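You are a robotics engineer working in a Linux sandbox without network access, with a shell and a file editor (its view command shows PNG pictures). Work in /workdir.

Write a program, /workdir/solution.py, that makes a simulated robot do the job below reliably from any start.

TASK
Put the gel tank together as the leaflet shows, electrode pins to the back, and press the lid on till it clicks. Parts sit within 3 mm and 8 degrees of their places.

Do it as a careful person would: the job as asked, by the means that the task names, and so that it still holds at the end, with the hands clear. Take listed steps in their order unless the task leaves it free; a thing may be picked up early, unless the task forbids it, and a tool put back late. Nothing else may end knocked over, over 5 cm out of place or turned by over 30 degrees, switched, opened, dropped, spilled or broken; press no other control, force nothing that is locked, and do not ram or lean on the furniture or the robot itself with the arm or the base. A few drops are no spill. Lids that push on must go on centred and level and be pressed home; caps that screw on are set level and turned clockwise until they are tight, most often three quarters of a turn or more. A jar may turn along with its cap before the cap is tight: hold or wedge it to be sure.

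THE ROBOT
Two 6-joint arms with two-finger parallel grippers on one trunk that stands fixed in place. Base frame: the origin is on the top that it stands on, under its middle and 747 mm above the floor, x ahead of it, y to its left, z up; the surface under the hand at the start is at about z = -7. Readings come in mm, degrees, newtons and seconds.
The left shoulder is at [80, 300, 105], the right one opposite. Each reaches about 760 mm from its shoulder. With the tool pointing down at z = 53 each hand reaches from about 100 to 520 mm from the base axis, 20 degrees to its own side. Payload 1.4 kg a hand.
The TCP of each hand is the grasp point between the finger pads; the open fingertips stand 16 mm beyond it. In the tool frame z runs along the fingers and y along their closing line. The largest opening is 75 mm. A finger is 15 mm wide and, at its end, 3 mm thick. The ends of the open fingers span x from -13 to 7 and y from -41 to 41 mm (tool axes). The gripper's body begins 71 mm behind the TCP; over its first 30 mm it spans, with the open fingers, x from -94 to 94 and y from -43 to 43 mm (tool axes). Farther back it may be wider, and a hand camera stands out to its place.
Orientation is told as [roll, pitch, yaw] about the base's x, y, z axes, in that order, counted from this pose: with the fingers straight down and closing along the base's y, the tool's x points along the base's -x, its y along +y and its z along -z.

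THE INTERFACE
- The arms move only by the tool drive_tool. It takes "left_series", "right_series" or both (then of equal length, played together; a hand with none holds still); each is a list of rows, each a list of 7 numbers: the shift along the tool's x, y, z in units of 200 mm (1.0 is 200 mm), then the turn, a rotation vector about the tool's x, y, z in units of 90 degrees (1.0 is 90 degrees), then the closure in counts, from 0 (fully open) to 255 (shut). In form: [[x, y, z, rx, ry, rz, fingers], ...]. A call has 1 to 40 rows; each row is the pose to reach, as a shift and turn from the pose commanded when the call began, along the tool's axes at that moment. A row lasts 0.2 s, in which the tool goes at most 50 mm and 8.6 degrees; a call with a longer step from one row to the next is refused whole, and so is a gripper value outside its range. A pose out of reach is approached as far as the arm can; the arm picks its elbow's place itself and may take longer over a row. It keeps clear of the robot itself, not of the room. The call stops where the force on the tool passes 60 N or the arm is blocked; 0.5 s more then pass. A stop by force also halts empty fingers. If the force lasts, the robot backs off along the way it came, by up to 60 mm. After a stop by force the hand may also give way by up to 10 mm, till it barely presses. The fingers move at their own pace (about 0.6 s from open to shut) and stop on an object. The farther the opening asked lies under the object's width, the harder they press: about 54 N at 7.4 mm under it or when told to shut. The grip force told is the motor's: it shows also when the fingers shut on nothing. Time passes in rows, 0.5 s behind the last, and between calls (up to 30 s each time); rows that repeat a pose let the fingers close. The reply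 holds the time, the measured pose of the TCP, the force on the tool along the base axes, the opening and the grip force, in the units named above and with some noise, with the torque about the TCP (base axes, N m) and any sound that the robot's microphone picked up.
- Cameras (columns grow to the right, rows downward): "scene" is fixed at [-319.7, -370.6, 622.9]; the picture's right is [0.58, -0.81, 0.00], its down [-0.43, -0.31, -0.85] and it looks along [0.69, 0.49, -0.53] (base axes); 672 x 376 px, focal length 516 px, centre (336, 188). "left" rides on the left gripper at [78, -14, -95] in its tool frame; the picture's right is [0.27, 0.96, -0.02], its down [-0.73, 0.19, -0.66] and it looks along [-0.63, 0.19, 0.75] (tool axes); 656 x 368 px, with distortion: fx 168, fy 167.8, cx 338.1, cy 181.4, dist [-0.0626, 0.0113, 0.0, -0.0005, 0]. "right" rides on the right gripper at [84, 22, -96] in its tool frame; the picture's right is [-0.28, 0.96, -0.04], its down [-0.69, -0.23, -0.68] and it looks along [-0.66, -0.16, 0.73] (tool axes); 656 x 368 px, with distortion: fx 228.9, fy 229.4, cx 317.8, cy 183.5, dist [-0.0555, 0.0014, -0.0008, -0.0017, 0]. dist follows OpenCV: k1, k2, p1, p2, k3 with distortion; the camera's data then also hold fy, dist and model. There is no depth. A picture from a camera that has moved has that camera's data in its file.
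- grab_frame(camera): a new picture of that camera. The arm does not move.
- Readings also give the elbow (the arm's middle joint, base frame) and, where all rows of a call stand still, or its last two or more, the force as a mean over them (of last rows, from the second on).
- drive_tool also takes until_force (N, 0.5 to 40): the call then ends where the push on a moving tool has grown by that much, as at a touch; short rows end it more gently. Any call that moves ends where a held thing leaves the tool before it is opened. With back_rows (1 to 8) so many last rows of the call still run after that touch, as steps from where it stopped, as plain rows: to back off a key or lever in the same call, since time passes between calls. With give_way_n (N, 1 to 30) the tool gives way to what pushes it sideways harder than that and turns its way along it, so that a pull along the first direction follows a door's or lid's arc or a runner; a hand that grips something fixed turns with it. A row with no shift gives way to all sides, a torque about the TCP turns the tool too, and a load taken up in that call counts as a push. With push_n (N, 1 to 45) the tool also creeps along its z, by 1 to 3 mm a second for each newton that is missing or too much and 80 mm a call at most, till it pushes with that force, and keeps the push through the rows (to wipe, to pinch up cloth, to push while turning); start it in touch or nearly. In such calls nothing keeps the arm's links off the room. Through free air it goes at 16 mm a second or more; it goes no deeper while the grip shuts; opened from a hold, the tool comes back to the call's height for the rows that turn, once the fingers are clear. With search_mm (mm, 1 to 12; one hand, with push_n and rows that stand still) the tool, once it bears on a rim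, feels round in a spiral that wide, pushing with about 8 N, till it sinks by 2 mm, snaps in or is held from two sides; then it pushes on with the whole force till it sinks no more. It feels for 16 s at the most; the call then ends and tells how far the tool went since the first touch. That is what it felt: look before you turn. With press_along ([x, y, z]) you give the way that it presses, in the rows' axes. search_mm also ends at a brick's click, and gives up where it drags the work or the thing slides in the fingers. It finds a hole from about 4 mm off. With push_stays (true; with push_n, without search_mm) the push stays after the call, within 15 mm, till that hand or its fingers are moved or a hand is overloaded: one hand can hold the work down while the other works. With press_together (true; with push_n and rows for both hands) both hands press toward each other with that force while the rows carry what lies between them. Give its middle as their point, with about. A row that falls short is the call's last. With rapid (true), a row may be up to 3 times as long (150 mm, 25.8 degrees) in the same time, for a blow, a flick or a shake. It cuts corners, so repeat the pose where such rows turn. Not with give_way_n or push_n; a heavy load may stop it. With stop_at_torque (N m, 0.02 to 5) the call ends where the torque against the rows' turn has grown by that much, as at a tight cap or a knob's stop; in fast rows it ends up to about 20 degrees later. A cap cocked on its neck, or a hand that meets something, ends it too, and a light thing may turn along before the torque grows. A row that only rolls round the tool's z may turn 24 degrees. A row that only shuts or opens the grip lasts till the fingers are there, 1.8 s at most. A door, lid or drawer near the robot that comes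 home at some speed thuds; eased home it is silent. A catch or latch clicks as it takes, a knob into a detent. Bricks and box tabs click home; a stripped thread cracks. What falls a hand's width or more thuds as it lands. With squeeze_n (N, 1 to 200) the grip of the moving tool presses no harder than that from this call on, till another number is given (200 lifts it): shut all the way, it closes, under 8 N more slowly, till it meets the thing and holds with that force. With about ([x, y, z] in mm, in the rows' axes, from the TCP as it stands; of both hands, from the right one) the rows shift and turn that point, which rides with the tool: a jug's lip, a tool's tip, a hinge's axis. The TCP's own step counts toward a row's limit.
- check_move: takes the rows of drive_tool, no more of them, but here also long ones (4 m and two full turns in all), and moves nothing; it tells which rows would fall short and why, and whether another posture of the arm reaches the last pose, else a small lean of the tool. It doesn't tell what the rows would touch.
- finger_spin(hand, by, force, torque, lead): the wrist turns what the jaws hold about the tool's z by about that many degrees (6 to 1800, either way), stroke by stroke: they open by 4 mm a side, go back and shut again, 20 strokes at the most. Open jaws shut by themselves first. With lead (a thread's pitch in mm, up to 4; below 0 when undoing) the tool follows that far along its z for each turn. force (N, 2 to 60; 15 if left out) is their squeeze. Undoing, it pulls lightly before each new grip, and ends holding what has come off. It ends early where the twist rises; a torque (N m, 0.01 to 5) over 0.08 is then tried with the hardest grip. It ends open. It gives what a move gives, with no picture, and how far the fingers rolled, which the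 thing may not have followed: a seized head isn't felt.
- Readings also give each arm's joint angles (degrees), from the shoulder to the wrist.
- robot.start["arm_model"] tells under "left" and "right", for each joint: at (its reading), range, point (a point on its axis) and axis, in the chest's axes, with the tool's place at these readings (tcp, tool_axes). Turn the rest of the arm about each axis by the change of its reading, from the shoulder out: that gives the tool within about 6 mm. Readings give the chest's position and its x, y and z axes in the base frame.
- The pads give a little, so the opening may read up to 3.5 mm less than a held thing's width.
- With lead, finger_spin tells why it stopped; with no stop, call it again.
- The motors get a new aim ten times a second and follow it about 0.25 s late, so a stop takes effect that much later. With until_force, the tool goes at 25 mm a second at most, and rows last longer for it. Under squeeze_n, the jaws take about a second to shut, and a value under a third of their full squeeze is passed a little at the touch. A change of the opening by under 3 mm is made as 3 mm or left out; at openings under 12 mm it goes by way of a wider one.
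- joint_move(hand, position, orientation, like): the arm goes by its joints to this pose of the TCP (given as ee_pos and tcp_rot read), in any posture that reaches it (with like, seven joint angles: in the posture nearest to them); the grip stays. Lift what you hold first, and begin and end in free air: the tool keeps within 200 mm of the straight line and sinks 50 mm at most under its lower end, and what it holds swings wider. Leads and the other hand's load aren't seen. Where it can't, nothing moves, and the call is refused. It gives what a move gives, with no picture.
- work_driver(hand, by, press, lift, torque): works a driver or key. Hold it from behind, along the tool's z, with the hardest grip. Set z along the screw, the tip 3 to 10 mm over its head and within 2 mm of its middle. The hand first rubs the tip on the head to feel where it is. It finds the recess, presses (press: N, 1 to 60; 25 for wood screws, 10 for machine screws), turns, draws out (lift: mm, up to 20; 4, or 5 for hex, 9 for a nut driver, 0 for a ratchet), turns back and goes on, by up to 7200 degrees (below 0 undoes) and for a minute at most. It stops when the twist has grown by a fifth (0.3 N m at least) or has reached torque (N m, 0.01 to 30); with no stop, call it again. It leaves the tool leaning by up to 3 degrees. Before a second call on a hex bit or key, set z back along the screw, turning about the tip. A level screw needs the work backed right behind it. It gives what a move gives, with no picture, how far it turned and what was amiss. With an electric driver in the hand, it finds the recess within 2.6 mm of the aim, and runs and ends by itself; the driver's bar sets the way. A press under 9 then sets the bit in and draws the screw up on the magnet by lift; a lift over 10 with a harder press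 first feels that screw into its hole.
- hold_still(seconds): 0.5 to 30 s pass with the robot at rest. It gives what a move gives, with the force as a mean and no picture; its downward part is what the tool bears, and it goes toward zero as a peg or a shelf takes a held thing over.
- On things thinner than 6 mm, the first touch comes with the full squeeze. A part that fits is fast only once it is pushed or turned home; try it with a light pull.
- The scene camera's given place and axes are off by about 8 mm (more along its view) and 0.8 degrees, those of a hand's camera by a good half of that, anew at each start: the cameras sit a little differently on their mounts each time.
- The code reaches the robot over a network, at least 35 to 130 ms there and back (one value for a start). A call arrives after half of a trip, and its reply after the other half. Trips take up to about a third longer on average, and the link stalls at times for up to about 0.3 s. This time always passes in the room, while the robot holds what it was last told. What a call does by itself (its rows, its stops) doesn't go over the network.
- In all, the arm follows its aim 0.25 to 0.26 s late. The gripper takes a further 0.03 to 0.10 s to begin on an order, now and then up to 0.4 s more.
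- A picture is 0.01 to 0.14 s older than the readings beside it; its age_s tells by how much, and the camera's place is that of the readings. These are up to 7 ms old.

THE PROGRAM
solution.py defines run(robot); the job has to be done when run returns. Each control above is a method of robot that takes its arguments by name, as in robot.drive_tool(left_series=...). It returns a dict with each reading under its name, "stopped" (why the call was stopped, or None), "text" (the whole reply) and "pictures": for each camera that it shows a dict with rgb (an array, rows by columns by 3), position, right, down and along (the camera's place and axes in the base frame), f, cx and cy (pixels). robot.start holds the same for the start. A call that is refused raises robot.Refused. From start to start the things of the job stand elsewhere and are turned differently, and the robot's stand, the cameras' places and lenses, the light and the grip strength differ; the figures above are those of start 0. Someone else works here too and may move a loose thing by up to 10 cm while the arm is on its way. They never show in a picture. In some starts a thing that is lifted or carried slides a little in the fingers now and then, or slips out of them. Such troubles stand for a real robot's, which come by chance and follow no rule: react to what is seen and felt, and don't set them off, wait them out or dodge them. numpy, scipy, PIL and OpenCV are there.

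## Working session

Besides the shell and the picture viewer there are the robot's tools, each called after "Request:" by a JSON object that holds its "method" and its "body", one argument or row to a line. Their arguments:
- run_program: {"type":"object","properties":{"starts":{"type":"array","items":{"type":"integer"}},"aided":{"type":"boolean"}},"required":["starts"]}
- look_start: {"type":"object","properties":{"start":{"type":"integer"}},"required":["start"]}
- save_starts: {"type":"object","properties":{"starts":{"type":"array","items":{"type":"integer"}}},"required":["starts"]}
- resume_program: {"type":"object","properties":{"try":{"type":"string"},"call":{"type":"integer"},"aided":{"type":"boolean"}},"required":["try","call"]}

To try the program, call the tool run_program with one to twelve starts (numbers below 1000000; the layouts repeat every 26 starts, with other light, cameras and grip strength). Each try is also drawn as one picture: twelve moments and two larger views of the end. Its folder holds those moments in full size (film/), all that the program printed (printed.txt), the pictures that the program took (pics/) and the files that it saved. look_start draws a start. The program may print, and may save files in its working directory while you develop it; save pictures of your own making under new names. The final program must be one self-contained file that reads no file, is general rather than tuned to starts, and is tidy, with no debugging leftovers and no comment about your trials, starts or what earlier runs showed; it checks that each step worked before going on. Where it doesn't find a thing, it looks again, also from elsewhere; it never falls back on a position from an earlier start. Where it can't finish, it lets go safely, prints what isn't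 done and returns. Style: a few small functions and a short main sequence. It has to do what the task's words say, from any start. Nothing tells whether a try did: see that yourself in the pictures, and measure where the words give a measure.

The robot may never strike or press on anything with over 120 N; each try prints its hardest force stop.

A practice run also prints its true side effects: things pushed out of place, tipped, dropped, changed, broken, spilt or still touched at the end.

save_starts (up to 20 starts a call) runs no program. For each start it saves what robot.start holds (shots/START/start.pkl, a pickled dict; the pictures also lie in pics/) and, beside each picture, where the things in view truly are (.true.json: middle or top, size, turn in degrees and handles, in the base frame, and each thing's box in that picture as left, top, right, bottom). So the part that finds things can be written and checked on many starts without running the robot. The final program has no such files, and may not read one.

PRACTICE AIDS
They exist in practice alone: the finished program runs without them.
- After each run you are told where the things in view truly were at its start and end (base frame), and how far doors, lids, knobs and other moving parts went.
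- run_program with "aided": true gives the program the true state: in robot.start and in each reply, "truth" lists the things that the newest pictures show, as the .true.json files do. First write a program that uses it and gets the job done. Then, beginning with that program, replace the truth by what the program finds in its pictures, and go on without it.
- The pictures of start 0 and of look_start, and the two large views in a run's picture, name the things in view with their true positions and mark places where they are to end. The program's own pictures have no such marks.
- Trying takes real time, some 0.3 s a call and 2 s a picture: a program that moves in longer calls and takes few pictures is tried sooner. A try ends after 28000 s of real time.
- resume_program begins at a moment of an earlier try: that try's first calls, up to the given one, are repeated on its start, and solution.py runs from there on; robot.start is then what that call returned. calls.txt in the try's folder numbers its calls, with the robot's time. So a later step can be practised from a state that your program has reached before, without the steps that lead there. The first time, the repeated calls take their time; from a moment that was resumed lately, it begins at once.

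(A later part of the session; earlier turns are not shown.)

View /workdir/v/a.png

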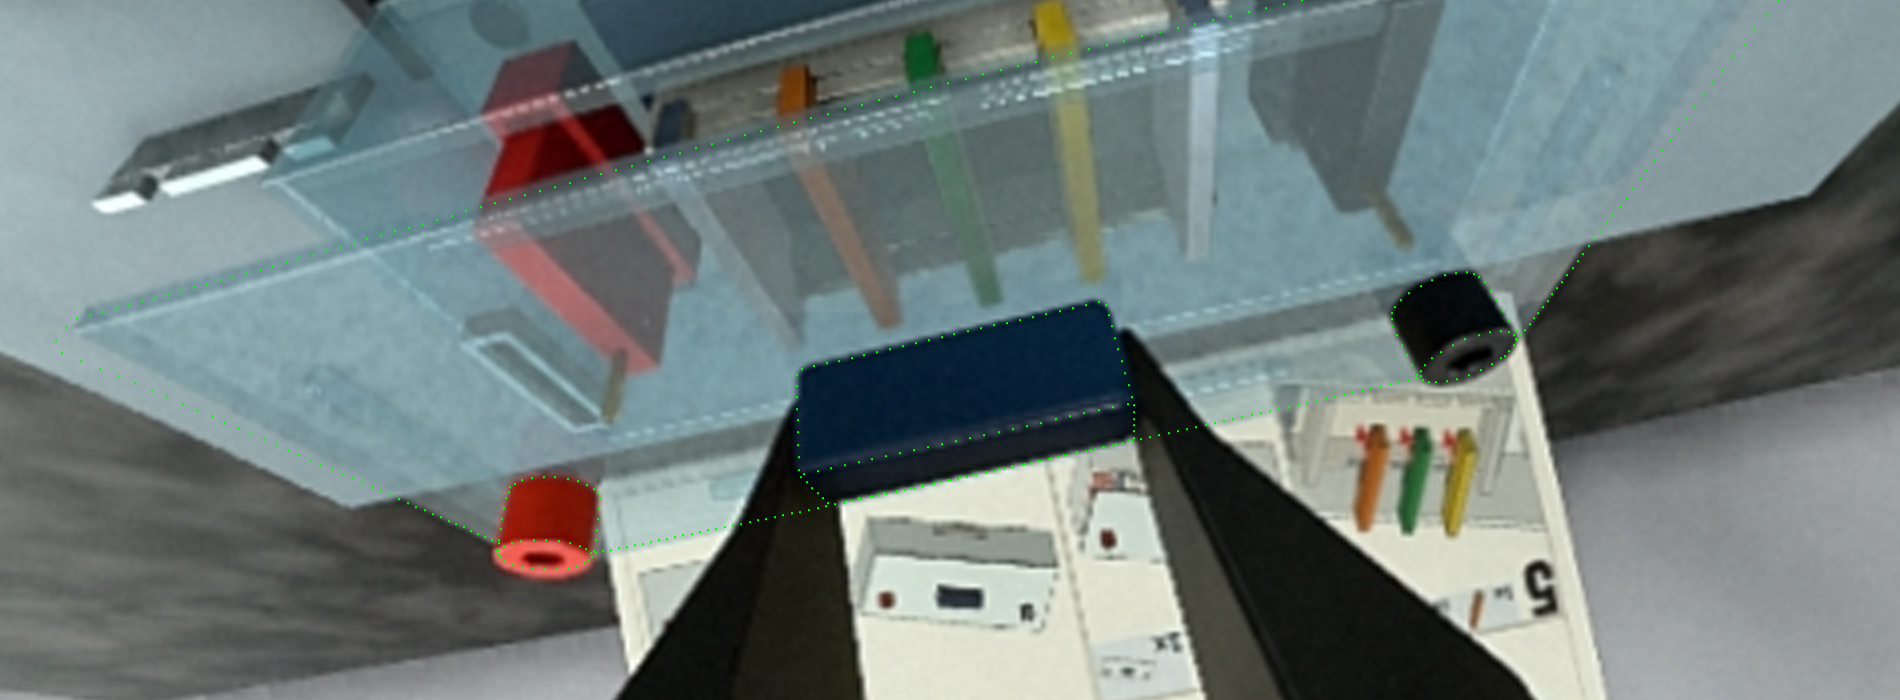

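```bash
cd /workdir && cat build.sh && wc -l src/*.py && cat src/1_geometry.py
```

```text
#!/bin/bash
cd /workdir
cat src/*.py > core.py
if [ "$1" = dev ]; then shift; cat core.py "$@" dev.py > solution.py; else cp core.py solution.py; fi
python3 -c "import solution; solution.run" && wc -l solution.py
  252 src/1_geometry.py
  235 src/2_vision.py
  197 src/3_arm.py
  144 src/4_bench.py
  215 src/5_find.py
   72 src/6_plan.py
  177 src/7_act.py
 1292 total
"""Put the gel tank together: electrodes, tray, gates, combs, lid.

Every picture of a hand camera is matched, edge by edge, against models of the kit. A Kalman
filter turns the matches into the places of the parts and the errors of both arms. All poses are
in the kit's frame and at its nominal size: origin on the board under the tank's middle, x to
the right, y to the back, z up; lengths in mm, angles in degrees.
"""
import copy
import functools
import itertools
from collections import namedtuple

import cv2
import numpy as np
from numpy.linalg import inv, norm
from scipy.linalg import block_diag
from scipy.spatial.transform import Rotation

RANDOM = np.random.default_rng(0)
BOTH = (-1, 1)


class Trouble(Exception):
    """A step did not work out."""


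# ---------------------------------------------------------------- poses

def twist(vector):
    """Poses from shifts and rotation vectors, six numbers each."""
    vector = np.asarray(vector, float)
    poses = np.tile(np.eye(4), vector.shape[:-1] + (1, 1))
    turns = Rotation.from_rotvec(np.radians(vector[..., 3:]).reshape(-1, 3)).as_matrix()
    poses[..., :3, :3] = turns.reshape(vector.shape[:-1] + (3, 3))
    poses[..., :3, 3] = vector[..., :3]
    return poses


def untwist(poses):
    turns = Rotation.from_matrix(poses[..., :3, :3].reshape(-1, 3, 3)).as_rotvec(degrees=True)
    return np.concatenate([poses[..., :3, 3], turns.reshape(poses.shape[:-2] + (3,))], -1)


def pose(x=0, y=0, z=0, rx=0, ry=0, rz=0):
    return twist(np.stack(np.broadcast_arrays(x, y, z, rx, ry, rz), -1))


def pointing(x, y, z, heading, lean):
    """A tool that points down and leans toward its heading, with its camera behind."""
    return pose(x, y, z, rz=heading) @ pose(ry=180 - np.asarray(lean))


def turned(poses, vectors):
    return vectors @ np.swapaxes(poses[..., :3, :3], -1, -2)


def moved(poses, points):
    return turned(poses, points) + poses[..., None, :3, 3]


def tilt(poses):
    """The angle between a pose's z axis and the vertical."""
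    return np.degrees(np.arccos(np.minimum(abs(poses[..., 2, 2]), 1)))


def levelled(where):
    """The pose with its steepest axis stood upright."""
    axis = where[:3, abs(where[2, :3]).argmax()]
    about = pose(*where[:3, 3])
    return about @ pose(0, 0, 0, *np.degrees(np.cross(axis * np.sign(axis[2]), [0, 0, 1]))) @ inv(about) @ where


def unit(vectors):
    return vectors / (norm(vectors, axis=-1, keepdims=True) + 1e-9)


def ramp(value, zero, one):
    return np.clip((value - zero) / (one - zero), 0, 1)


def grid(*axes):
    return [mesh.ravel() for mesh in np.meshgrid(*axes, indexing="ij")]


# ---------------------------------------------------------------- shapes

def rectangle(x0, x1, y0, y1, z):
    return [(x0, y0, z), (x1, y0, z), (x1, y1, z), (x0, y1, z)]


def box(half_x, half_y, bottom, top, x=0, y=0):
    """A list of one solid. A solid is convex and given by its two level faces."""
    return [[rectangle(x - half_x, x + half_x, y - half_y, y + half_y, z) for z in (bottom, top)]]


def post(radius, bottom, top, x, y):
    turns = np.radians(np.arange(0, 360, 30))
    return [[[(x + radius * np.cos(a), y + radius * np.sin(a), z) for a in turns]
             for z in (bottom, top)]]


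def fence(half_x, half_y, wall, bottom, top, x=0, y=0):
    """Four walls round an opening of the given size."""
    return [solid for side in BOTH for solid in
            box(wall / 2, half_y + wall, bottom, top, x + side * (half_x + wall / 2), y)
            + box(half_x, wall / 2, bottom, top, x, y + side * (half_y + wall / 2))]


def notched_walls(half_x, notches, x=0, y=0):
    """The two walls of the tray or of a rack."""
    ends = [-half_x] + [notch + side * 3.6 for notch in notches for side in BOTH] + [half_x]
    teeth = [solid for side in BOTH for a, b in zip(ends[::2], ends[1::2])
             for solid in box((b - a) / 2, 1.9, 18, 26, x + (a + b) / 2, y + side * 26)]
    return teeth + box(half_x, 1.9, 0, 18, x, y - 26) + box(half_x, 1.9, 0, 18, x, y + 26)


def faces(solid):
    """The outward planes of a solid: its sides, then its two level faces."""
    first, second = np.array(solid, float)
    sides = unit(np.cross(np.roll(first, -1, 0) - first, second - first))
    normals = np.vstack([sides, [[0, 0, 1]] * 2])
    anchors = np.vstack([first, first[0], second[0]])
    normals *= np.sign((normals * (anchors - np.mean(solid, (0, 1)))).sum(1))[:, None]
    return np.c_[normals, -(normals * anchors).sum(1)]


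def edge_points(solid):
    """Points along a solid's edges, each with the edge's direction and its two faces' normals."""
    first, second = np.array(solid, float)
    normals, count = faces(solid)[:, :3], len(first)
    for i, j in zip(range(count), np.roll(range(count), -1)):
        for a, b, k in (first[i], first[j], -2), (second[i], second[j], -1), (first[j], second[j], j):
            steps = int(np.clip(norm(b - a) / 2.2, 1, 120))
            for share in (np.arange(steps) + 0.501) / steps:
                yield a + share * (b - a), unit(b - a), normals[i], normals[k]


class Shape:
    """A rigid thing of convex solids: opaque ones, clear ones that show their outline, and
    unseen ones that only take up room. Paint lists points that show a known colour; rounded
    edges appear inset by the bevel."""

    def __init__(self, opaque, clear=(), unseen=(), paint=(), bevel=0.25):
        solids = [*opaque, *clear, *unseen]
        planes = [faces(solid) for solid in solids]
        self.planes = np.array([np.resize(p, (max(map(len, planes)), 4)) for p in planes])
        self.opaque, self.bevel = self.planes[:len(opaque)], bevel
        self.paint = [(colour, np.array(points, float)) for colour, points in paint]
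        rows = [np.array(list(edge_points(solid))) for solid in solids]
        owner = np.repeat(range(len(solids)), [len(row) for row in rows])
        self.skin, along, one, other = np.concatenate(rows).transpose(1, 0, 2)
        filled = sum(self.distance(self.skin + 0.05 * (a * one + b * other), self.opaque) < 0
                     for a in BOTH for b in BOTH)
        is_opaque = owner < len(opaque)
        keep = np.where(is_opaque, filled == 1, owner < len(opaque) + len(clear))
        self.along, self.normals = along[keep], np.stack([one[keep], other[keep]])
        self.sharp = (is_opaque & ((one * other).sum(1) < 0.7))[keep]
        self.points = self.skin[keep] - bevel * self.sharp[:, None] * self.normals.sum(0)

    def distance(self, points, planes=None):
        """About how far each point lies outside the solids; negative inside."""
        planes = self.planes if planes is None else planes
        return (np.inner(points, planes[..., :3]) + planes[..., 3]).max(-1).min(-1)

    def hides(self, points, eye, margin):
        """Which lines of sight pass through the opaque solids, grown by the margin."""
        near, far = (np.inner(p, self.opaque[..., :3]) + self.opaque[..., 3] - margin
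                     for p in (points, eye))
        cut = near / (near - far + 1e-12)
        enter = np.where(near > 0, np.where(far > 0, 2, cut), 0).max(-1)
        leave = np.where((far > 0) & (near <= 0), cut, 1).min(-1)
        return (enter < leave).any(-1)

    def facing(self, eye, index=slice(None)):
        """For each edge point, how many of its two faces look toward the eye."""
        normals = self.normals[:, index]
        return (np.inner(eye, normals) > (normals * self.points[index]).sum(-1)).sum(-2)

    def shows(self, eye, index=slice(None)):
        facing = self.facing(eye, index)
        return (facing == 1) | ((facing == 2) & self.sharp[index])


def gap(one, one_pose, other, other_pose):
    """The least distance between two shapes."""
    between = inv(one_pose) @ other_pose
    return min(one.distance(moved(between, other.skin)).min(),
               other.distance(moved(inv(between), one.skin)).min())


@functools.lru_cache(None)
def hand_shape(opening):
    """The gripper in its tool frame: wedge-shaped fingers, body, wrist and camera."""
    sections = [(-7.6, 8.4, 1.8, 11.4), (-27, 10, 5.9, -16.8), (-55, 11.4, 21.6, -58),
                (-60, 11.4, 21.6, -66)]
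    fingers, tips = [], []
    for side in BOTH:
        levels = [rectangle(far, near, side * opening / 2, side * (opening / 2 + thick), z)
                  for far, near, thick, z in sections]
        fingers += zip(levels, levels[1:])
        tips += box(7, 1.5, 4, 16, 0, side * (opening / 2 + 1.5))
    body = box(46, max(50, opening / 2 + 23), -110, -66, -34)
    wrist, camera = box(75, 70, -270, -110, -44), box(27, 45, -135, -78, 88)
    return Shape(fingers + body, unseen=tips + wrist + camera, bevel=0)


# ---------------------------------------------------------------- the kit

TABLE, FLOOR, PLATFORM, RIM, TANK_TOP, PIN_TOP = -8, 8.3, 26, 30, 68, 85
SLOT_X, GATE_NOTCHES, COMB_NOTCHES = 92, (-52, 52), (-26, 0, 26)
GATE_RACK, COMB_RACK = (34, (-18, 18), 175, -60), (48.5, (-33, 0, 33), -270, -30)
HOLDERS = [(175, 85), (-175, -85)]
RACK_NOTCHES = [(x + notch, y) for _, row, x, y in (GATE_RACK, COMB_RACK) for notch in row]
GATE_HANGS, COMB_HANGS = 4.5, 5.5


def kit_shape():
    """The board with its racks and the tank; the table and the leaflet's room are kept clear."""
    solids = box(340, 155, TABLE, 0) + notched_walls(*GATE_RACK) + notched_walls(*COMB_RACK)
    solids += box(68, 47.5, FLOOR, PLATFORM) + fence(61.2, 29.2, 3, PLATFORM, RIM)
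    for side, holder in zip(BOTH, HOLDERS):
        solids += fence(6.1, 28.6, 3.8, 0, 11.8, *holder)
        solids += fence(6.1, 28.6, 3.8, FLOOR, RIM, side * SLOT_X)
        for end in BOTH:
            solids += box(3.2, 13.2, 0, 7, side * 123.7, end * 46.3)
            solids += box(13.2, 3.2, 0, 7, side * 113.7, end * 56.3)
    leaflet = [rectangle(-240, 300, 170, 400, TABLE), rectangle(-240, 300, 323, 400, 280)]
    tank = box(120, 52.5, 0, FLOOR) + fence(115, 47.5, 5, 0, TANK_TOP)
    return Shape(solids, unseen=tank + box(900, 500, -60, TABLE) + [leaflet], bevel=0)


def electrode_shape(colour):
    return Shape(box(5.5, 28, 0, 56) + post(1.9, 56, 76, 0, 18),
                 paint=[(colour, [(0, y, z) for y in (-20, 0, 20) for z in (20, 35, 50)]),
                        ("warm", [(0, 18, z) for z in (63, 66, 69, 72)])])


KIT = kit_shape()
TRAY = Shape(box(60, 27.9, 0, 4.5) + notched_walls(60, sorted(GATE_NOTCHES + COMB_NOTCHES)),
             paint=[("white", [(x, y, z) for x in (-52, -20, 20, 52)
                               for y, z in ((-26, 14), (0, 4), (26, 14))])], bevel=0)
GATE = Shape(box(3, 32, 13.7, 33.7) + box(3, 22.7, 0, 13.7), bevel=0.18)
COMB = Shape(box(3, 32, 12.5, 32.5), unseen=box(1, 21, 0, 12.5),
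             paint=[("warm", [(0, y, z) for y in (-27, -10, 10, 27) for z in (24, 31)])], bevel=0.05)
LID = Shape(box(27.3, 7.2, 12.7, 33) + post(9.1, 12.7, 26.6, -SLOT_X, 18)
            + post(9.1, 12.7, 26.6, SLOT_X, 18),
            clear=box(120, 52.5, 7.7, 12.7), unseen=fence(111, 44, 3, 0, 7.7),
            paint=[("blue", [(x, 0, z) for x in (-20, 0, 20) for z in (17, 27)]),
                   ("red", [(SLOT_X + x, 18 + y, 20) for x in (-4, 4) for y in (-4, 4)]),
                   ("black", [(x - SLOT_X, 18 + y, 20) for x in (-4, 4) for y in (-4, 4)])])
```

```bash
cd /workdir && cat src/2_vision.py src/3_arm.py
```

```text
# ---------------------------------------------------------------- pictures

Match = namedtuple("Match", "pose weight pull score")
SWELL = 0.2


class View:
    """A picture with its lens; pose is the camera's place in the kit's frame, once known."""

    def __init__(self, picture):
        self.picture = picture
        self.rgb = cv2.GaussianBlur(np.asarray(picture["rgb"], np.float32), (0, 0), 0.5)
        self.slopes = [cv2.Scharr(self.rgb, -1, *order) / 32 for order in ((1, 0), (0, 1))]
        self.faint = max(5.0, 2.5 * float(np.median(norm(self.slopes[0], axis=2))))
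        self.free = np.zeros(self.rgb.shape[:2], np.uint8)
        self.free[3:-3, 3:-3] = 1
        self.pose = None

    def project(self, points):
        """The pixels of points given in the camera's frame."""
        lens = self.picture
        k1, k2, p1, p2, k3 = map(float, lens["dist"])
        depth = np.maximum(points[..., 2], 0.01)
        x, y = points[..., 0] / depth, points[..., 1] / depth
        r2 = np.minimum(x * x + y * y, 5)
        bend = 1 + r2 * (k1 + r2 * (k2 + r2 * k3)) + np.clip(2 * (p1 * y + p2 * x), -0.1, 0.1)
        return np.stack([(x * bend + p2 * r2) * lens["f"] + lens["cx"] - 0.5,
                         (y * bend + p1 * r2) * lens["fy"] + lens["cy"] - 0.5], -1)

    def cells(self, points):
        """Row and column of each point, and whether the picture shows that pixel."""
        last = np.array(self.free.shape[::-1]) - 1
        column, row = np.moveaxis(np.clip(self.project(points) + 0.5, 0, last).astype(int), -1, 0)
        central = points[..., 0] ** 2 + points[..., 1] ** 2 < 4 * points[..., 2].clip(0) ** 2
        return row, column, central & (self.free[row, column] > 0)

    def across(self, points, along):
        """The normals, in the picture, of edges through these points."""
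        return unit(self.project(points + along) - self.project(points))[..., ::-1] * [-1, 1]

    def cover(self, shape, placed):
        """Mark the pixels that a shape, placed in the camera's frame, covers."""
        points = moved(placed, shape.skin)
        for planes in shape.opaque:
            own = (shape.distance(shape.skin, planes[None]) < 0.1) & (points[:, 2] > 5)
            outline = cv2.convexHull(self.project(points[own]).astype(np.int32))
            cv2.fillConvexPoly(self.free, outline, 0)
            cv2.polylines(self.free, [outline], True, 0, 5)

    def edges_near(self, pixels, normals, reach):
        """Offsets and strengths of the clearest edges that cross each pixel's normal."""
        steps = np.arange(-reach - 1, reach + 1.1, 0.5)
        along = normals[:, ::-1] * [1, -1]
        spots = [(pixels + shift * along)[:, None] + steps[:, None] * normals[:, None]
                 for shift in (-1.2, 0, 1.2)]
        slopes = np.mean([[cv2.remap(slope, spot.astype(np.float32), None, cv2.INTER_CUBIC)
                           for slope in self.slopes] for spot in spots], 0)
        rise, skew = (norm(np.einsum("dmkc,md->mkc", slopes, way), axis=2)
                      for way in (normals, along))
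        before, here, after = rise[:, :-2], rise[:, 1:-1], rise[:, 2:]
        peak = (here >= before) & (here > after) & (skew[:, 1:-1] < 0.5 * here)
        strength = peak * here ** 2 / (here ** 2 + self.faint ** 2)
        strength *= np.sqrt(here / (cv2.dilate(here, np.ones((1, 13))) + 1e-9))
        offset = steps[1:-1] + peak * (after - before) / (4 * abs(2 * here - before - after) + 1e-9)
        best = np.argsort(-strength, axis=1)[:, :2 + reach // 3]
        return np.take_along_axis(offset, best, 1), np.take_along_axis(strength, best, 1)

    def edge_maps(self):
        """For twelve directions, how much more edge lies near each pixel than round about."""
        x, y = self.slopes
        xx, yy, xy = (cv2.GaussianBlur(p.sum(2), (0, 0), 0.8) for p in (x * x, y * y, x * y))
        maps = []
        for angle in np.radians(np.arange(0, 360, 30)):
            edge = ((xx - yy) * np.cos(angle) + 2 * xy * np.sin(angle)) / (
                xx + yy + 1.5 * self.faint ** 2)
            edge = cv2.dilate(np.float32(edge.clip(0) ** 2), np.ones((3, 3)))
            maps.append(cv2.GaussianBlur(edge, (0, 0), 1.5) - 0.6 * cv2.blur(edge, (25, 25)))
        return np.array(maps, np.float16)

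    def colours(self):
        """How well each pixel fits each paint, judged against the board's own colour."""
        board = moved(inv(self.pose), np.stack(grid(range(-320, 321, 10), range(-140, 141, 10), 0), 1))
        row, column, seen = self.cells(board)
        ground = np.median(self.rgb[row[seen], column[seen]], 0) if seen.any() else 128
        red, _, blue = np.moveaxis((self.rgb + 8) / (ground + 8), 2, 0)
        white = np.maximum(ramp(red, 1.1, 1.5), ramp(red / blue, 1.04, 1.14) * ramp(red, 0.55, 0.85))
        return dict(vivid_colours(self.rgb), white=white,
                    black=ramp(np.maximum(red, blue), 0.85, 0.5), blue=ramp(blue / red, 1.1, 1.35))


def vivid_colours(rgb):
    """Maps of red, and of warm: orange, brass, yellow or green."""
    hue, saturation, value = np.moveaxis(cv2.cvtColor(rgb, cv2.COLOR_RGB2HSV), 2, 0)
    vivid = ramp(saturation * value / (value + 20), 0.2, 0.36)
    return dict(red=vivid * ramp(abs((hue + 185) % 360 - 180), 26, 16),
                warm=vivid * ramp(hue, 6, 14) * ramp(hue, 165, 150))


def pull_to_edges(offset, strength, slope, mean, cov):
    """The twist that best lays model points on picture edges, from many tries within its prior."""
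    firmness = inv(cov)
    tries = np.vstack([0 * mean, RANDOM.multivariate_normal(mean, cov, 300, method="eigh")])
    widest = np.clip(np.sqrt((slope @ cov * slope).sum(1).mean()), 1, 3)
    for width, keep in zip(np.geomspace(widest, 0.8, 7), (20, 20, 10, 6, 3, 1, 1)):
        miss = offset - (tries @ slope.T)[..., None]
        like = strength * np.exp(-0.5 * (miss / width) ** 2)
        pick = like.argmax(2)[..., None]
        miss, like = (np.take_along_axis(a, pick, 2)[..., 0] for a in (miss, like))
        back = (mean - tries) @ firmness
        best = np.argsort((back * (mean - tries)).sum(1) - 1.5 * like.sum(1))[:keep]
        weight = (slope.T * like[best, None]) @ slope
        pull = (like * miss)[best] @ slope
        step = np.linalg.solve(weight + firmness, (pull + back[best])[..., None])[..., 0]
        tries = tries[best] + step
    return tries[0], weight[0], pull[0] - weight[0] @ step[0], like[best[0]].mean()


def match(view, shape, index, expected, cov):
    """Fit the given edge points of a shape, expected at a pose in the camera's frame. Glare and
    blur make outlines swell or shrink a little; that is fitted along and then left out."""
    placed, points = expected, shape.points[index]
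    nudged = np.array([*moved(twist(0.01 * np.eye(6)), points),
                       points + 0.01 * unit(shape.normals.sum(0))[index]])
    cov = block_diag(cov, SWELL ** 2)
    for share in (1, 0.3):
        pixels = view.project(moved(placed, points))
        normals = view.across(moved(placed, points), turned(placed, shape.along[index]))
        slope = ((view.project(moved(placed, nudged)) - pixels) * normals).sum(2).T / 0.01
        reach = int(np.clip(3 * share * np.sqrt((slope @ cov * slope).sum(1)).max(), 3, 24))
        step, weight, pull, score = pull_to_edges(*view.edges_near(pixels, normals, reach), slope,
                                                  np.r_[untwist(inv(placed) @ expected), 0], cov)
        placed = placed @ twist(step[:6])
    share = weight[:6, 6] / (weight[6, 6] + SWELL ** -2)
    match.swell = step[6]
    return Match(placed, weight[:6, :6] - np.outer(share, weight[6, :6]),
                 pull[:6] - share * (pull[6] - step[6] / SWELL ** 2), score)


def visible(view, shape, placed, others=()):
    """Evenly spaced edge points of a shape that neither it nor the other shapes hide."""
    eye, points = inv(placed)[:3, 3], moved(placed, shape.points)
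    row, column, seen = view.cells(points)
    sideways = abs((unit(shape.points - eye) * shape.along).sum(1)) < 0.95
    index = np.flatnonzero(seen & sideways & shape.shows(eye))
    index = index[~shape.hides(shape.points[index], eye, -0.03 - shape.bevel)]
    for other, where, margin in others:
        back = inv(where)
        index = index[~other.hides(moved(back, points[index]), back[:3, 3], margin)]
    return index[np.unique(row[index] // 3 * 1000 + column[index] // 3, return_index=True)[1]]


def edge_score(view, shape, placed, count):
    """For many poses in the camera's frame: the summed edge response, and the points in view."""
    index = np.linspace(0, len(shape.points) - 1, count).astype(int)
    points = moved(placed, shape.points[index]).astype(np.float32)
    normals = view.across(points, turned(placed, shape.along[index]).astype(np.float32))
    direction = np.rint(np.arctan2(normals[..., 1], normals[..., 0]) * 12 / np.pi).astype(int) % 12
    row, column, seen = view.cells(points)
    seen &= shape.shows(-np.einsum("nji,nj->ni", placed[:, :3, :3], placed[:, :3, 3]), index)
    return (view.edge_maps[direction, row, column] * seen).sum(1, float), seen.sum(1)


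def paint_scores(views, shape, poses):
    """For each paint of a shape, the share of its points that show it; a half where none is seen."""
    scores = []
    for colour, points in shape.paint:
        hits, count = 0.25, 0.5
        for view in views:
            row, column, seen = view.cells(moved(inv(view.pose) @ poses, points))
            hits = hits + (view.colours[colour][row, column] * seen).sum(-1)
            count = count + seen.sum(-1)
        scores.append(hits / count)
    return scores


def climb(poses, score, spread, rounds=6):
    """Improve each pose by random steps that shrink; the best comes first."""
    for size in np.geomspace(1, 0.25, rounds):
        steps = RANDOM.normal(size=(len(poses), 40, 6)) * spread * size
        steps[:, 0] = 0
        tries = poses[:, None] @ twist(steps)
        scores = score(tries.reshape(-1, 4, 4)).reshape(len(poses), -1)
        poses = tries[np.arange(len(poses)), scores.argmax(1)]
    return poses[np.argsort(-scores.max(1))]


def blobs(mask, count):
    """The pixels, as column and row, of the largest patches of a mask."""
    _, labels, stats, _ = cv2.connectedComponentsWithStats(mask.astype(np.uint8))
    largest = 1 + np.argsort(-stats[1:, cv2.CC_STAT_AREA])[:count]
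    return [np.argwhere(labels == i)[:, ::-1] for i in largest if stats[i, cv2.CC_STAT_AREA] > 20]


# ---------------------------------------------------------------- what is known

class Belief:
    """A Kalman filter over the kit's place and size, the arms' errors and the parts' poses."""

    def __init__(self):
        self.mean, self.cov = np.zeros(0), np.zeros((0, 0))

    def add(self, spread):
        self.mean = np.r_[self.mean, np.zeros(len(spread))]
        self.cov = block_diag(self.cov, np.diag(np.square(spread)))
        return slice(len(self.mean) - len(spread), len(self.mean))

    def loosen(self, span, spread, keep=1.0):
        self.mean[span] *= keep
        self.cov[span] *= keep
        self.cov[:, span] *= keep
        self.cov[span, span] += np.diag(np.square(spread))

    def linearise(self, predict, around):
        states = self.mean + np.vstack([0 * self.mean, 1e-4 * np.eye(len(self.mean))])
        twists = untwist(inv(around) @ predict(states))
        return twists[0], (twists[1:] - twists[0]).T / 1e-4

    def expect(self, predict):
        """A pose that depends on the state, with its covariance."""
        expected = predict(self.mean)
        slope = self.linearise(predict, expected)[1]
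        return expected, slope @ self.cov @ slope.T

    def fuse(self, predict, found):
        prior = self.mean
        for _ in range(4):
            miss, slope = self.linearise(predict, found.pose)
            gain = self.cov @ slope.T @ inv(np.eye(6) + found.weight @ slope @ self.cov @ slope.T)
            self.mean = prior + gain @ (found.pull + found.weight @ (slope @ (self.mean - prior) - miss))
        cov = self.cov - gain @ found.weight @ slope @ self.cov
        self.cov = (cov + cov.T) / 2


# ---------------------------------------------------------------- arms

SHOULDER, UPPER_ARM, FOREARM, WRIST, TCP = (20, 0, 105), 264, 252.2, 74, (44, 0, 166)
JOINT_LOW, JOINT_HIGH = np.array([[-110, -40, 22, -70, -80, -114], [110, 110, 150, 99.5, 80, 114]])
JOINT_USUAL = np.array([0, 25, 65, 90, 0, 0])
PLAY = np.array([0.8, 0.8, 0.6, 0.15, 0.15, 0.15])
TREMBLE = (0.7, 1.2, -1.2, 1.2, 1.2, 1.2)
SAFE_HEIGHT = PIN_TOP + 14
WIDEST = 75


def forward(joints):
    """The tool's pose over the arm's foot."""
    swing, shoulder, elbow, pitch, side, roll = np.moveaxis(joints, -1, 0)
    return (pose(rz=swing) @ pose(*SHOULDER, ry=shoulder) @ pose(z=UPPER_ARM, ry=elbow)
            @ pose(z=FOREARM, ry=pitch) @ pose(z=WRIST, rx=side) @ pose(rz=roll) @ pose(*TCP))


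def backward(tools):
    """The joints for tool poses over the arm's foot; the elbow is straight where out of reach."""
    x, y, z = np.moveaxis(tools[..., :3, 3] - tools[..., :3, :3] @ TCP, -1, 0)
    swing = np.arctan2(y, x)
    turn = pose(rz=-np.degrees(swing)) @ tools
    down = np.arctan2(turn[..., 0, 2], turn[..., 2, 2]) % (2 * np.pi)
    out = np.hypot(x, y) - SHOULDER[0] - WRIST * np.sin(down)
    up = z - SHOULDER[2] - WRIST * np.cos(down)
    stretch = (out ** 2 + up ** 2 - UPPER_ARM ** 2 - FOREARM ** 2) / (2 * UPPER_ARM * FOREARM)
    elbow = np.arccos(np.clip(stretch, -1, 1))
    shoulder = np.arctan2(out, up) - np.arctan2(FOREARM * np.sin(elbow),
                                                UPPER_ARM + FOREARM * np.cos(elbow))
    side = -np.arcsin(np.clip(turn[..., 1, 2], -1, 1))
    roll = np.arctan2(turn[..., 1, 0], turn[..., 1, 1])
    return np.degrees(np.stack([swing, shoulder, elbow, down - shoulder - elbow, side, roll], -1))


def between(start, end, step):
    """Poses from start to end that are at most a step, or 8 degrees, apart."""
    change = untwist(inv(start) @ end)
    count = int(max(norm(change[:3]) / step, norm(change[3:]) / 8)) + 1
    return list(start @ twist(np.outer(np.arange(1, count + 1) / count, change)))


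class Arm:
    """One arm with its camera. Its readings are corrected by the errors learnt from pictures."""

    def __init__(self, bench, name, side):
        self.bench, self.robot, self.belief = bench, bench.robot, bench.belief
        self.name, self.side, self.held = name, side, None
        self.foot = pose(*self.robot.start["arm_model"][name]["point"][0][:2])
        self.stand = self.belief.add([3, 3, 3, 0.8, 0.8, 0.1])
        self.offsets = self.belief.add([1.5, 2, 2, 2.5, 2, 2.5])
        self.gains = self.belief.add([0.003, 0.01, 0.01, 0.01, 0.01, 0.003])
        self.bracket = self.belief.add([3, 3, 5, 0.3, 0.3, 0.4])
        self.play = self.belief.add(PLAY)
        self.read(self.robot.start)
        self.command, self.closure = self.foot @ forward(self.joints), 0
        picture = self.robot.start["pictures"][name]
        axes = np.array([picture[axis] for axis in ("right", "down", "along")]).T
        camera = pose(*picture["position"], *Rotation.from_matrix(axes).as_rotvec(degrees=True))
        self.mount = inv(self.command) @ camera

    def read(self, reply):
        roll, pitch, yaw = reply[self.name + "_tcp_rot"]
        tool = pose(*reply[self.name + "_ee_pos"], rz=yaw) @ pose(ry=pitch) @ pose(rx=roll)
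        self.joints = backward(inv(self.foot) @ tool @ pose(ry=180))
        self.opening = reply[self.name + "_opening"]

    def tool(self, state=None, joints=None, then=np.eye(4)):
        """Where the tool, or a frame that rides on it, truly is."""
        state = self.belief.mean if state is None else state
        joints = self.joints if joints is None else joints
        joints = joints + state[..., self.offsets] + state[..., self.gains] * (joints - JOINT_USUAL)
        tool = (inv(self.bench.kit_pose(state)) @ self.foot @ twist(state[..., self.stand])
                @ forward(joints) @ twist(state[..., self.play]) @ then)
        tool[..., :3, 3] /= self.bench.size(state)[..., None]
        return tool

    def base(self):
        return (inv(self.bench.kit_pose(self.belief.mean)) @ self.foot)[:2, 3] / self.bench.size()

    def lens(self, state):
        return self.mount @ twist(state[..., self.bracket])

    def camera(self, state):
        return self.tool(state, then=self.lens(state))

    def aim(self):
        """Where the tool was last told to be."""
        return self.tool(joints=backward(inv(self.foot) @ self.command))

    def solve(self, tools):
        """The joint readings that put the tool at these poses."""
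        state, tools = self.belief.mean, np.array(tools)
        tools[..., :3, 3] *= self.bench.size()
        joints = backward(inv(self.foot @ twist(state[self.stand])) @ self.bench.kit_pose(state)
                          @ tools @ inv(twist(state[self.play])))
        return JOINT_USUAL + (joints - state[self.offsets] - JOINT_USUAL) / (1 + state[self.gains])

    def slack(self, tools):
        """How many degrees the tightest joint has left at these poses."""
        joints = self.solve(tools)
        return np.minimum(joints - JOINT_LOW, JOINT_HIGH - joints).min(-1)

    def send(self, commands, step=45, **options):
        """Drive through poses given as the robot reads them; stop where the robot stops."""
        rows = [row for ends in zip([self.command, *commands], commands) for row in between(*ends, step)]
        for first in range(0, len(rows), 40):
            chunk = np.array(rows[first:first + 40])
            series = untwist(inv(self.command) @ chunk) / [200, 200, 200, 90, 90, 90]
            options[self.name + "_series"] = [row + [self.closure] for row in series.tolist()]
            before = forward(self.joints)
            reply = self.robot.drive_tool(**options)
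            for arm in self.bench.arms:
                arm.read(reply)
            self.bench.clicked |= any(sound in str(reply.get("heard")) for sound in ("snap", "click"))
            keep = np.exp(-(norm(untwist(inv(before) @ forward(self.joints))) + 8) / 80)
            self.belief.loosen(self.play, PLAY * np.sqrt(1 - keep ** 2), keep)
            self.command = chunk[-1]
            if reply["stopped"]:
                self.command = self.foot @ forward(self.joints)
                break
        return reply

    def drive(self, tools, step=45, **options):
        return self.send(self.foot @ forward(self.solve(tools)), step, **options)

    def move(self, tools, step=45):
        """Drive through free air."""
        stopped = self.drive(tools, step)["stopped"]
        if stopped:
            raise Trouble(f"the {self.name} arm was stopped: {stopped}")

    def set_jaws(self, opening):
        self.closure = float(np.clip(255 * (1 - opening / WIDEST), 0, 255))
        self.send([self.command] * 4)

    def grips(self, width):
        return abs(self.opening + 1 - width * self.bench.size()) < 2.5

    def eased(self, tool):
        """The pose, leaning away from the arm's foot as little as brings it within reach."""
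        swing = self.solve(tool)[0] - untwist(self.bench.kit_pose(self.belief.mean))[5]
        hinge = pose(*tool[:3, 3], rz=swing)
        leaning = hinge @ pose(ry=-np.arange(50)) @ inv(hinge) @ tool
        return leaning[np.argmax(np.minimum(self.slack(leaning), 0))]

    def rise(self, tool):
        """The way from a pose straight up till hand and load are clear of everything."""
        skin = hand_shape(WIDEST).skin
        if self.held:
            skin = np.vstack([skin, moved(self.held.in_hand(), self.held.shape.skin)])
        path = [self.eased(tool)]
        while len(path) < 20:
            lacking = SAFE_HEIGHT - moved(path[-1], skin)[:, 2].min()
            if lacking < 1:
                break
            tool = pose(z=min(lacking, 20)) @ tool
            path.append(self.eased(tool))
        return path

    def travel(self, goal):
        """Go up, across and down to a pose."""
        up, down = self.rise(self.aim()), self.rise(goal)[::-1]
        first, last = self.solve([up[-1], down[0]])
        count = int(norm((last - first) * [1.6, 1, 1, 0.5, 1, 1]) / 7) + 2
        across = [self.rise(self.tool(joints=joints))[-1] for joints in np.linspace(first, last, count)]
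        self.move(up[1:] + across[1:-1] + down + down[-1:])

    def lower(self, goal, step=20):
        """Go down to a pose from above it."""
        path = [tool for tool in self.rise(goal)[:0:-1] if tool[2, 3] < self.aim()[2, 3]]
        self.move(path + [self.eased(goal)] * 2, step)

    def steady(self, goal):
        """Ease to a pose nearby with a fading tremble, which frees the joints of their friction."""
        joints = np.linspace(self.solve(self.aim()), self.solve(goal), 6)[np.minimum(range(1, 14), 5)]
        tremble = np.outer(np.linspace(1, 0, 13) * np.resize(BOTH, 13), TREMBLE)
        self.move(self.tool(joints=joints + tremble))

    def stir(self, goal):
        """Circle round a pose, out and back in, so that a part that bears on a rim drops in."""
        turns, radii = 1.2 * np.arange(36), np.interp(range(36), (0, 26, 35), (1.5, 5, 0))
        about = pose(*goal[:3, 3])
        self.move(about @ pose(radii * np.cos(turns), radii * np.sin(turns),
                               rz=0.3 * radii * np.sin(1.6 * turns)) @ inv(about) @ goal)

    def park(self):
        home = self.tool(joints=np.array([self.side * 30, -28, 98, 94, 0, 0]))
        if norm(untwist(inv(self.tool()) @ home)) > 20:
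            self.travel(home)

    def take_over(self):
        for arm in self.bench.arms:
            if arm is not self:
                arm.park()
```

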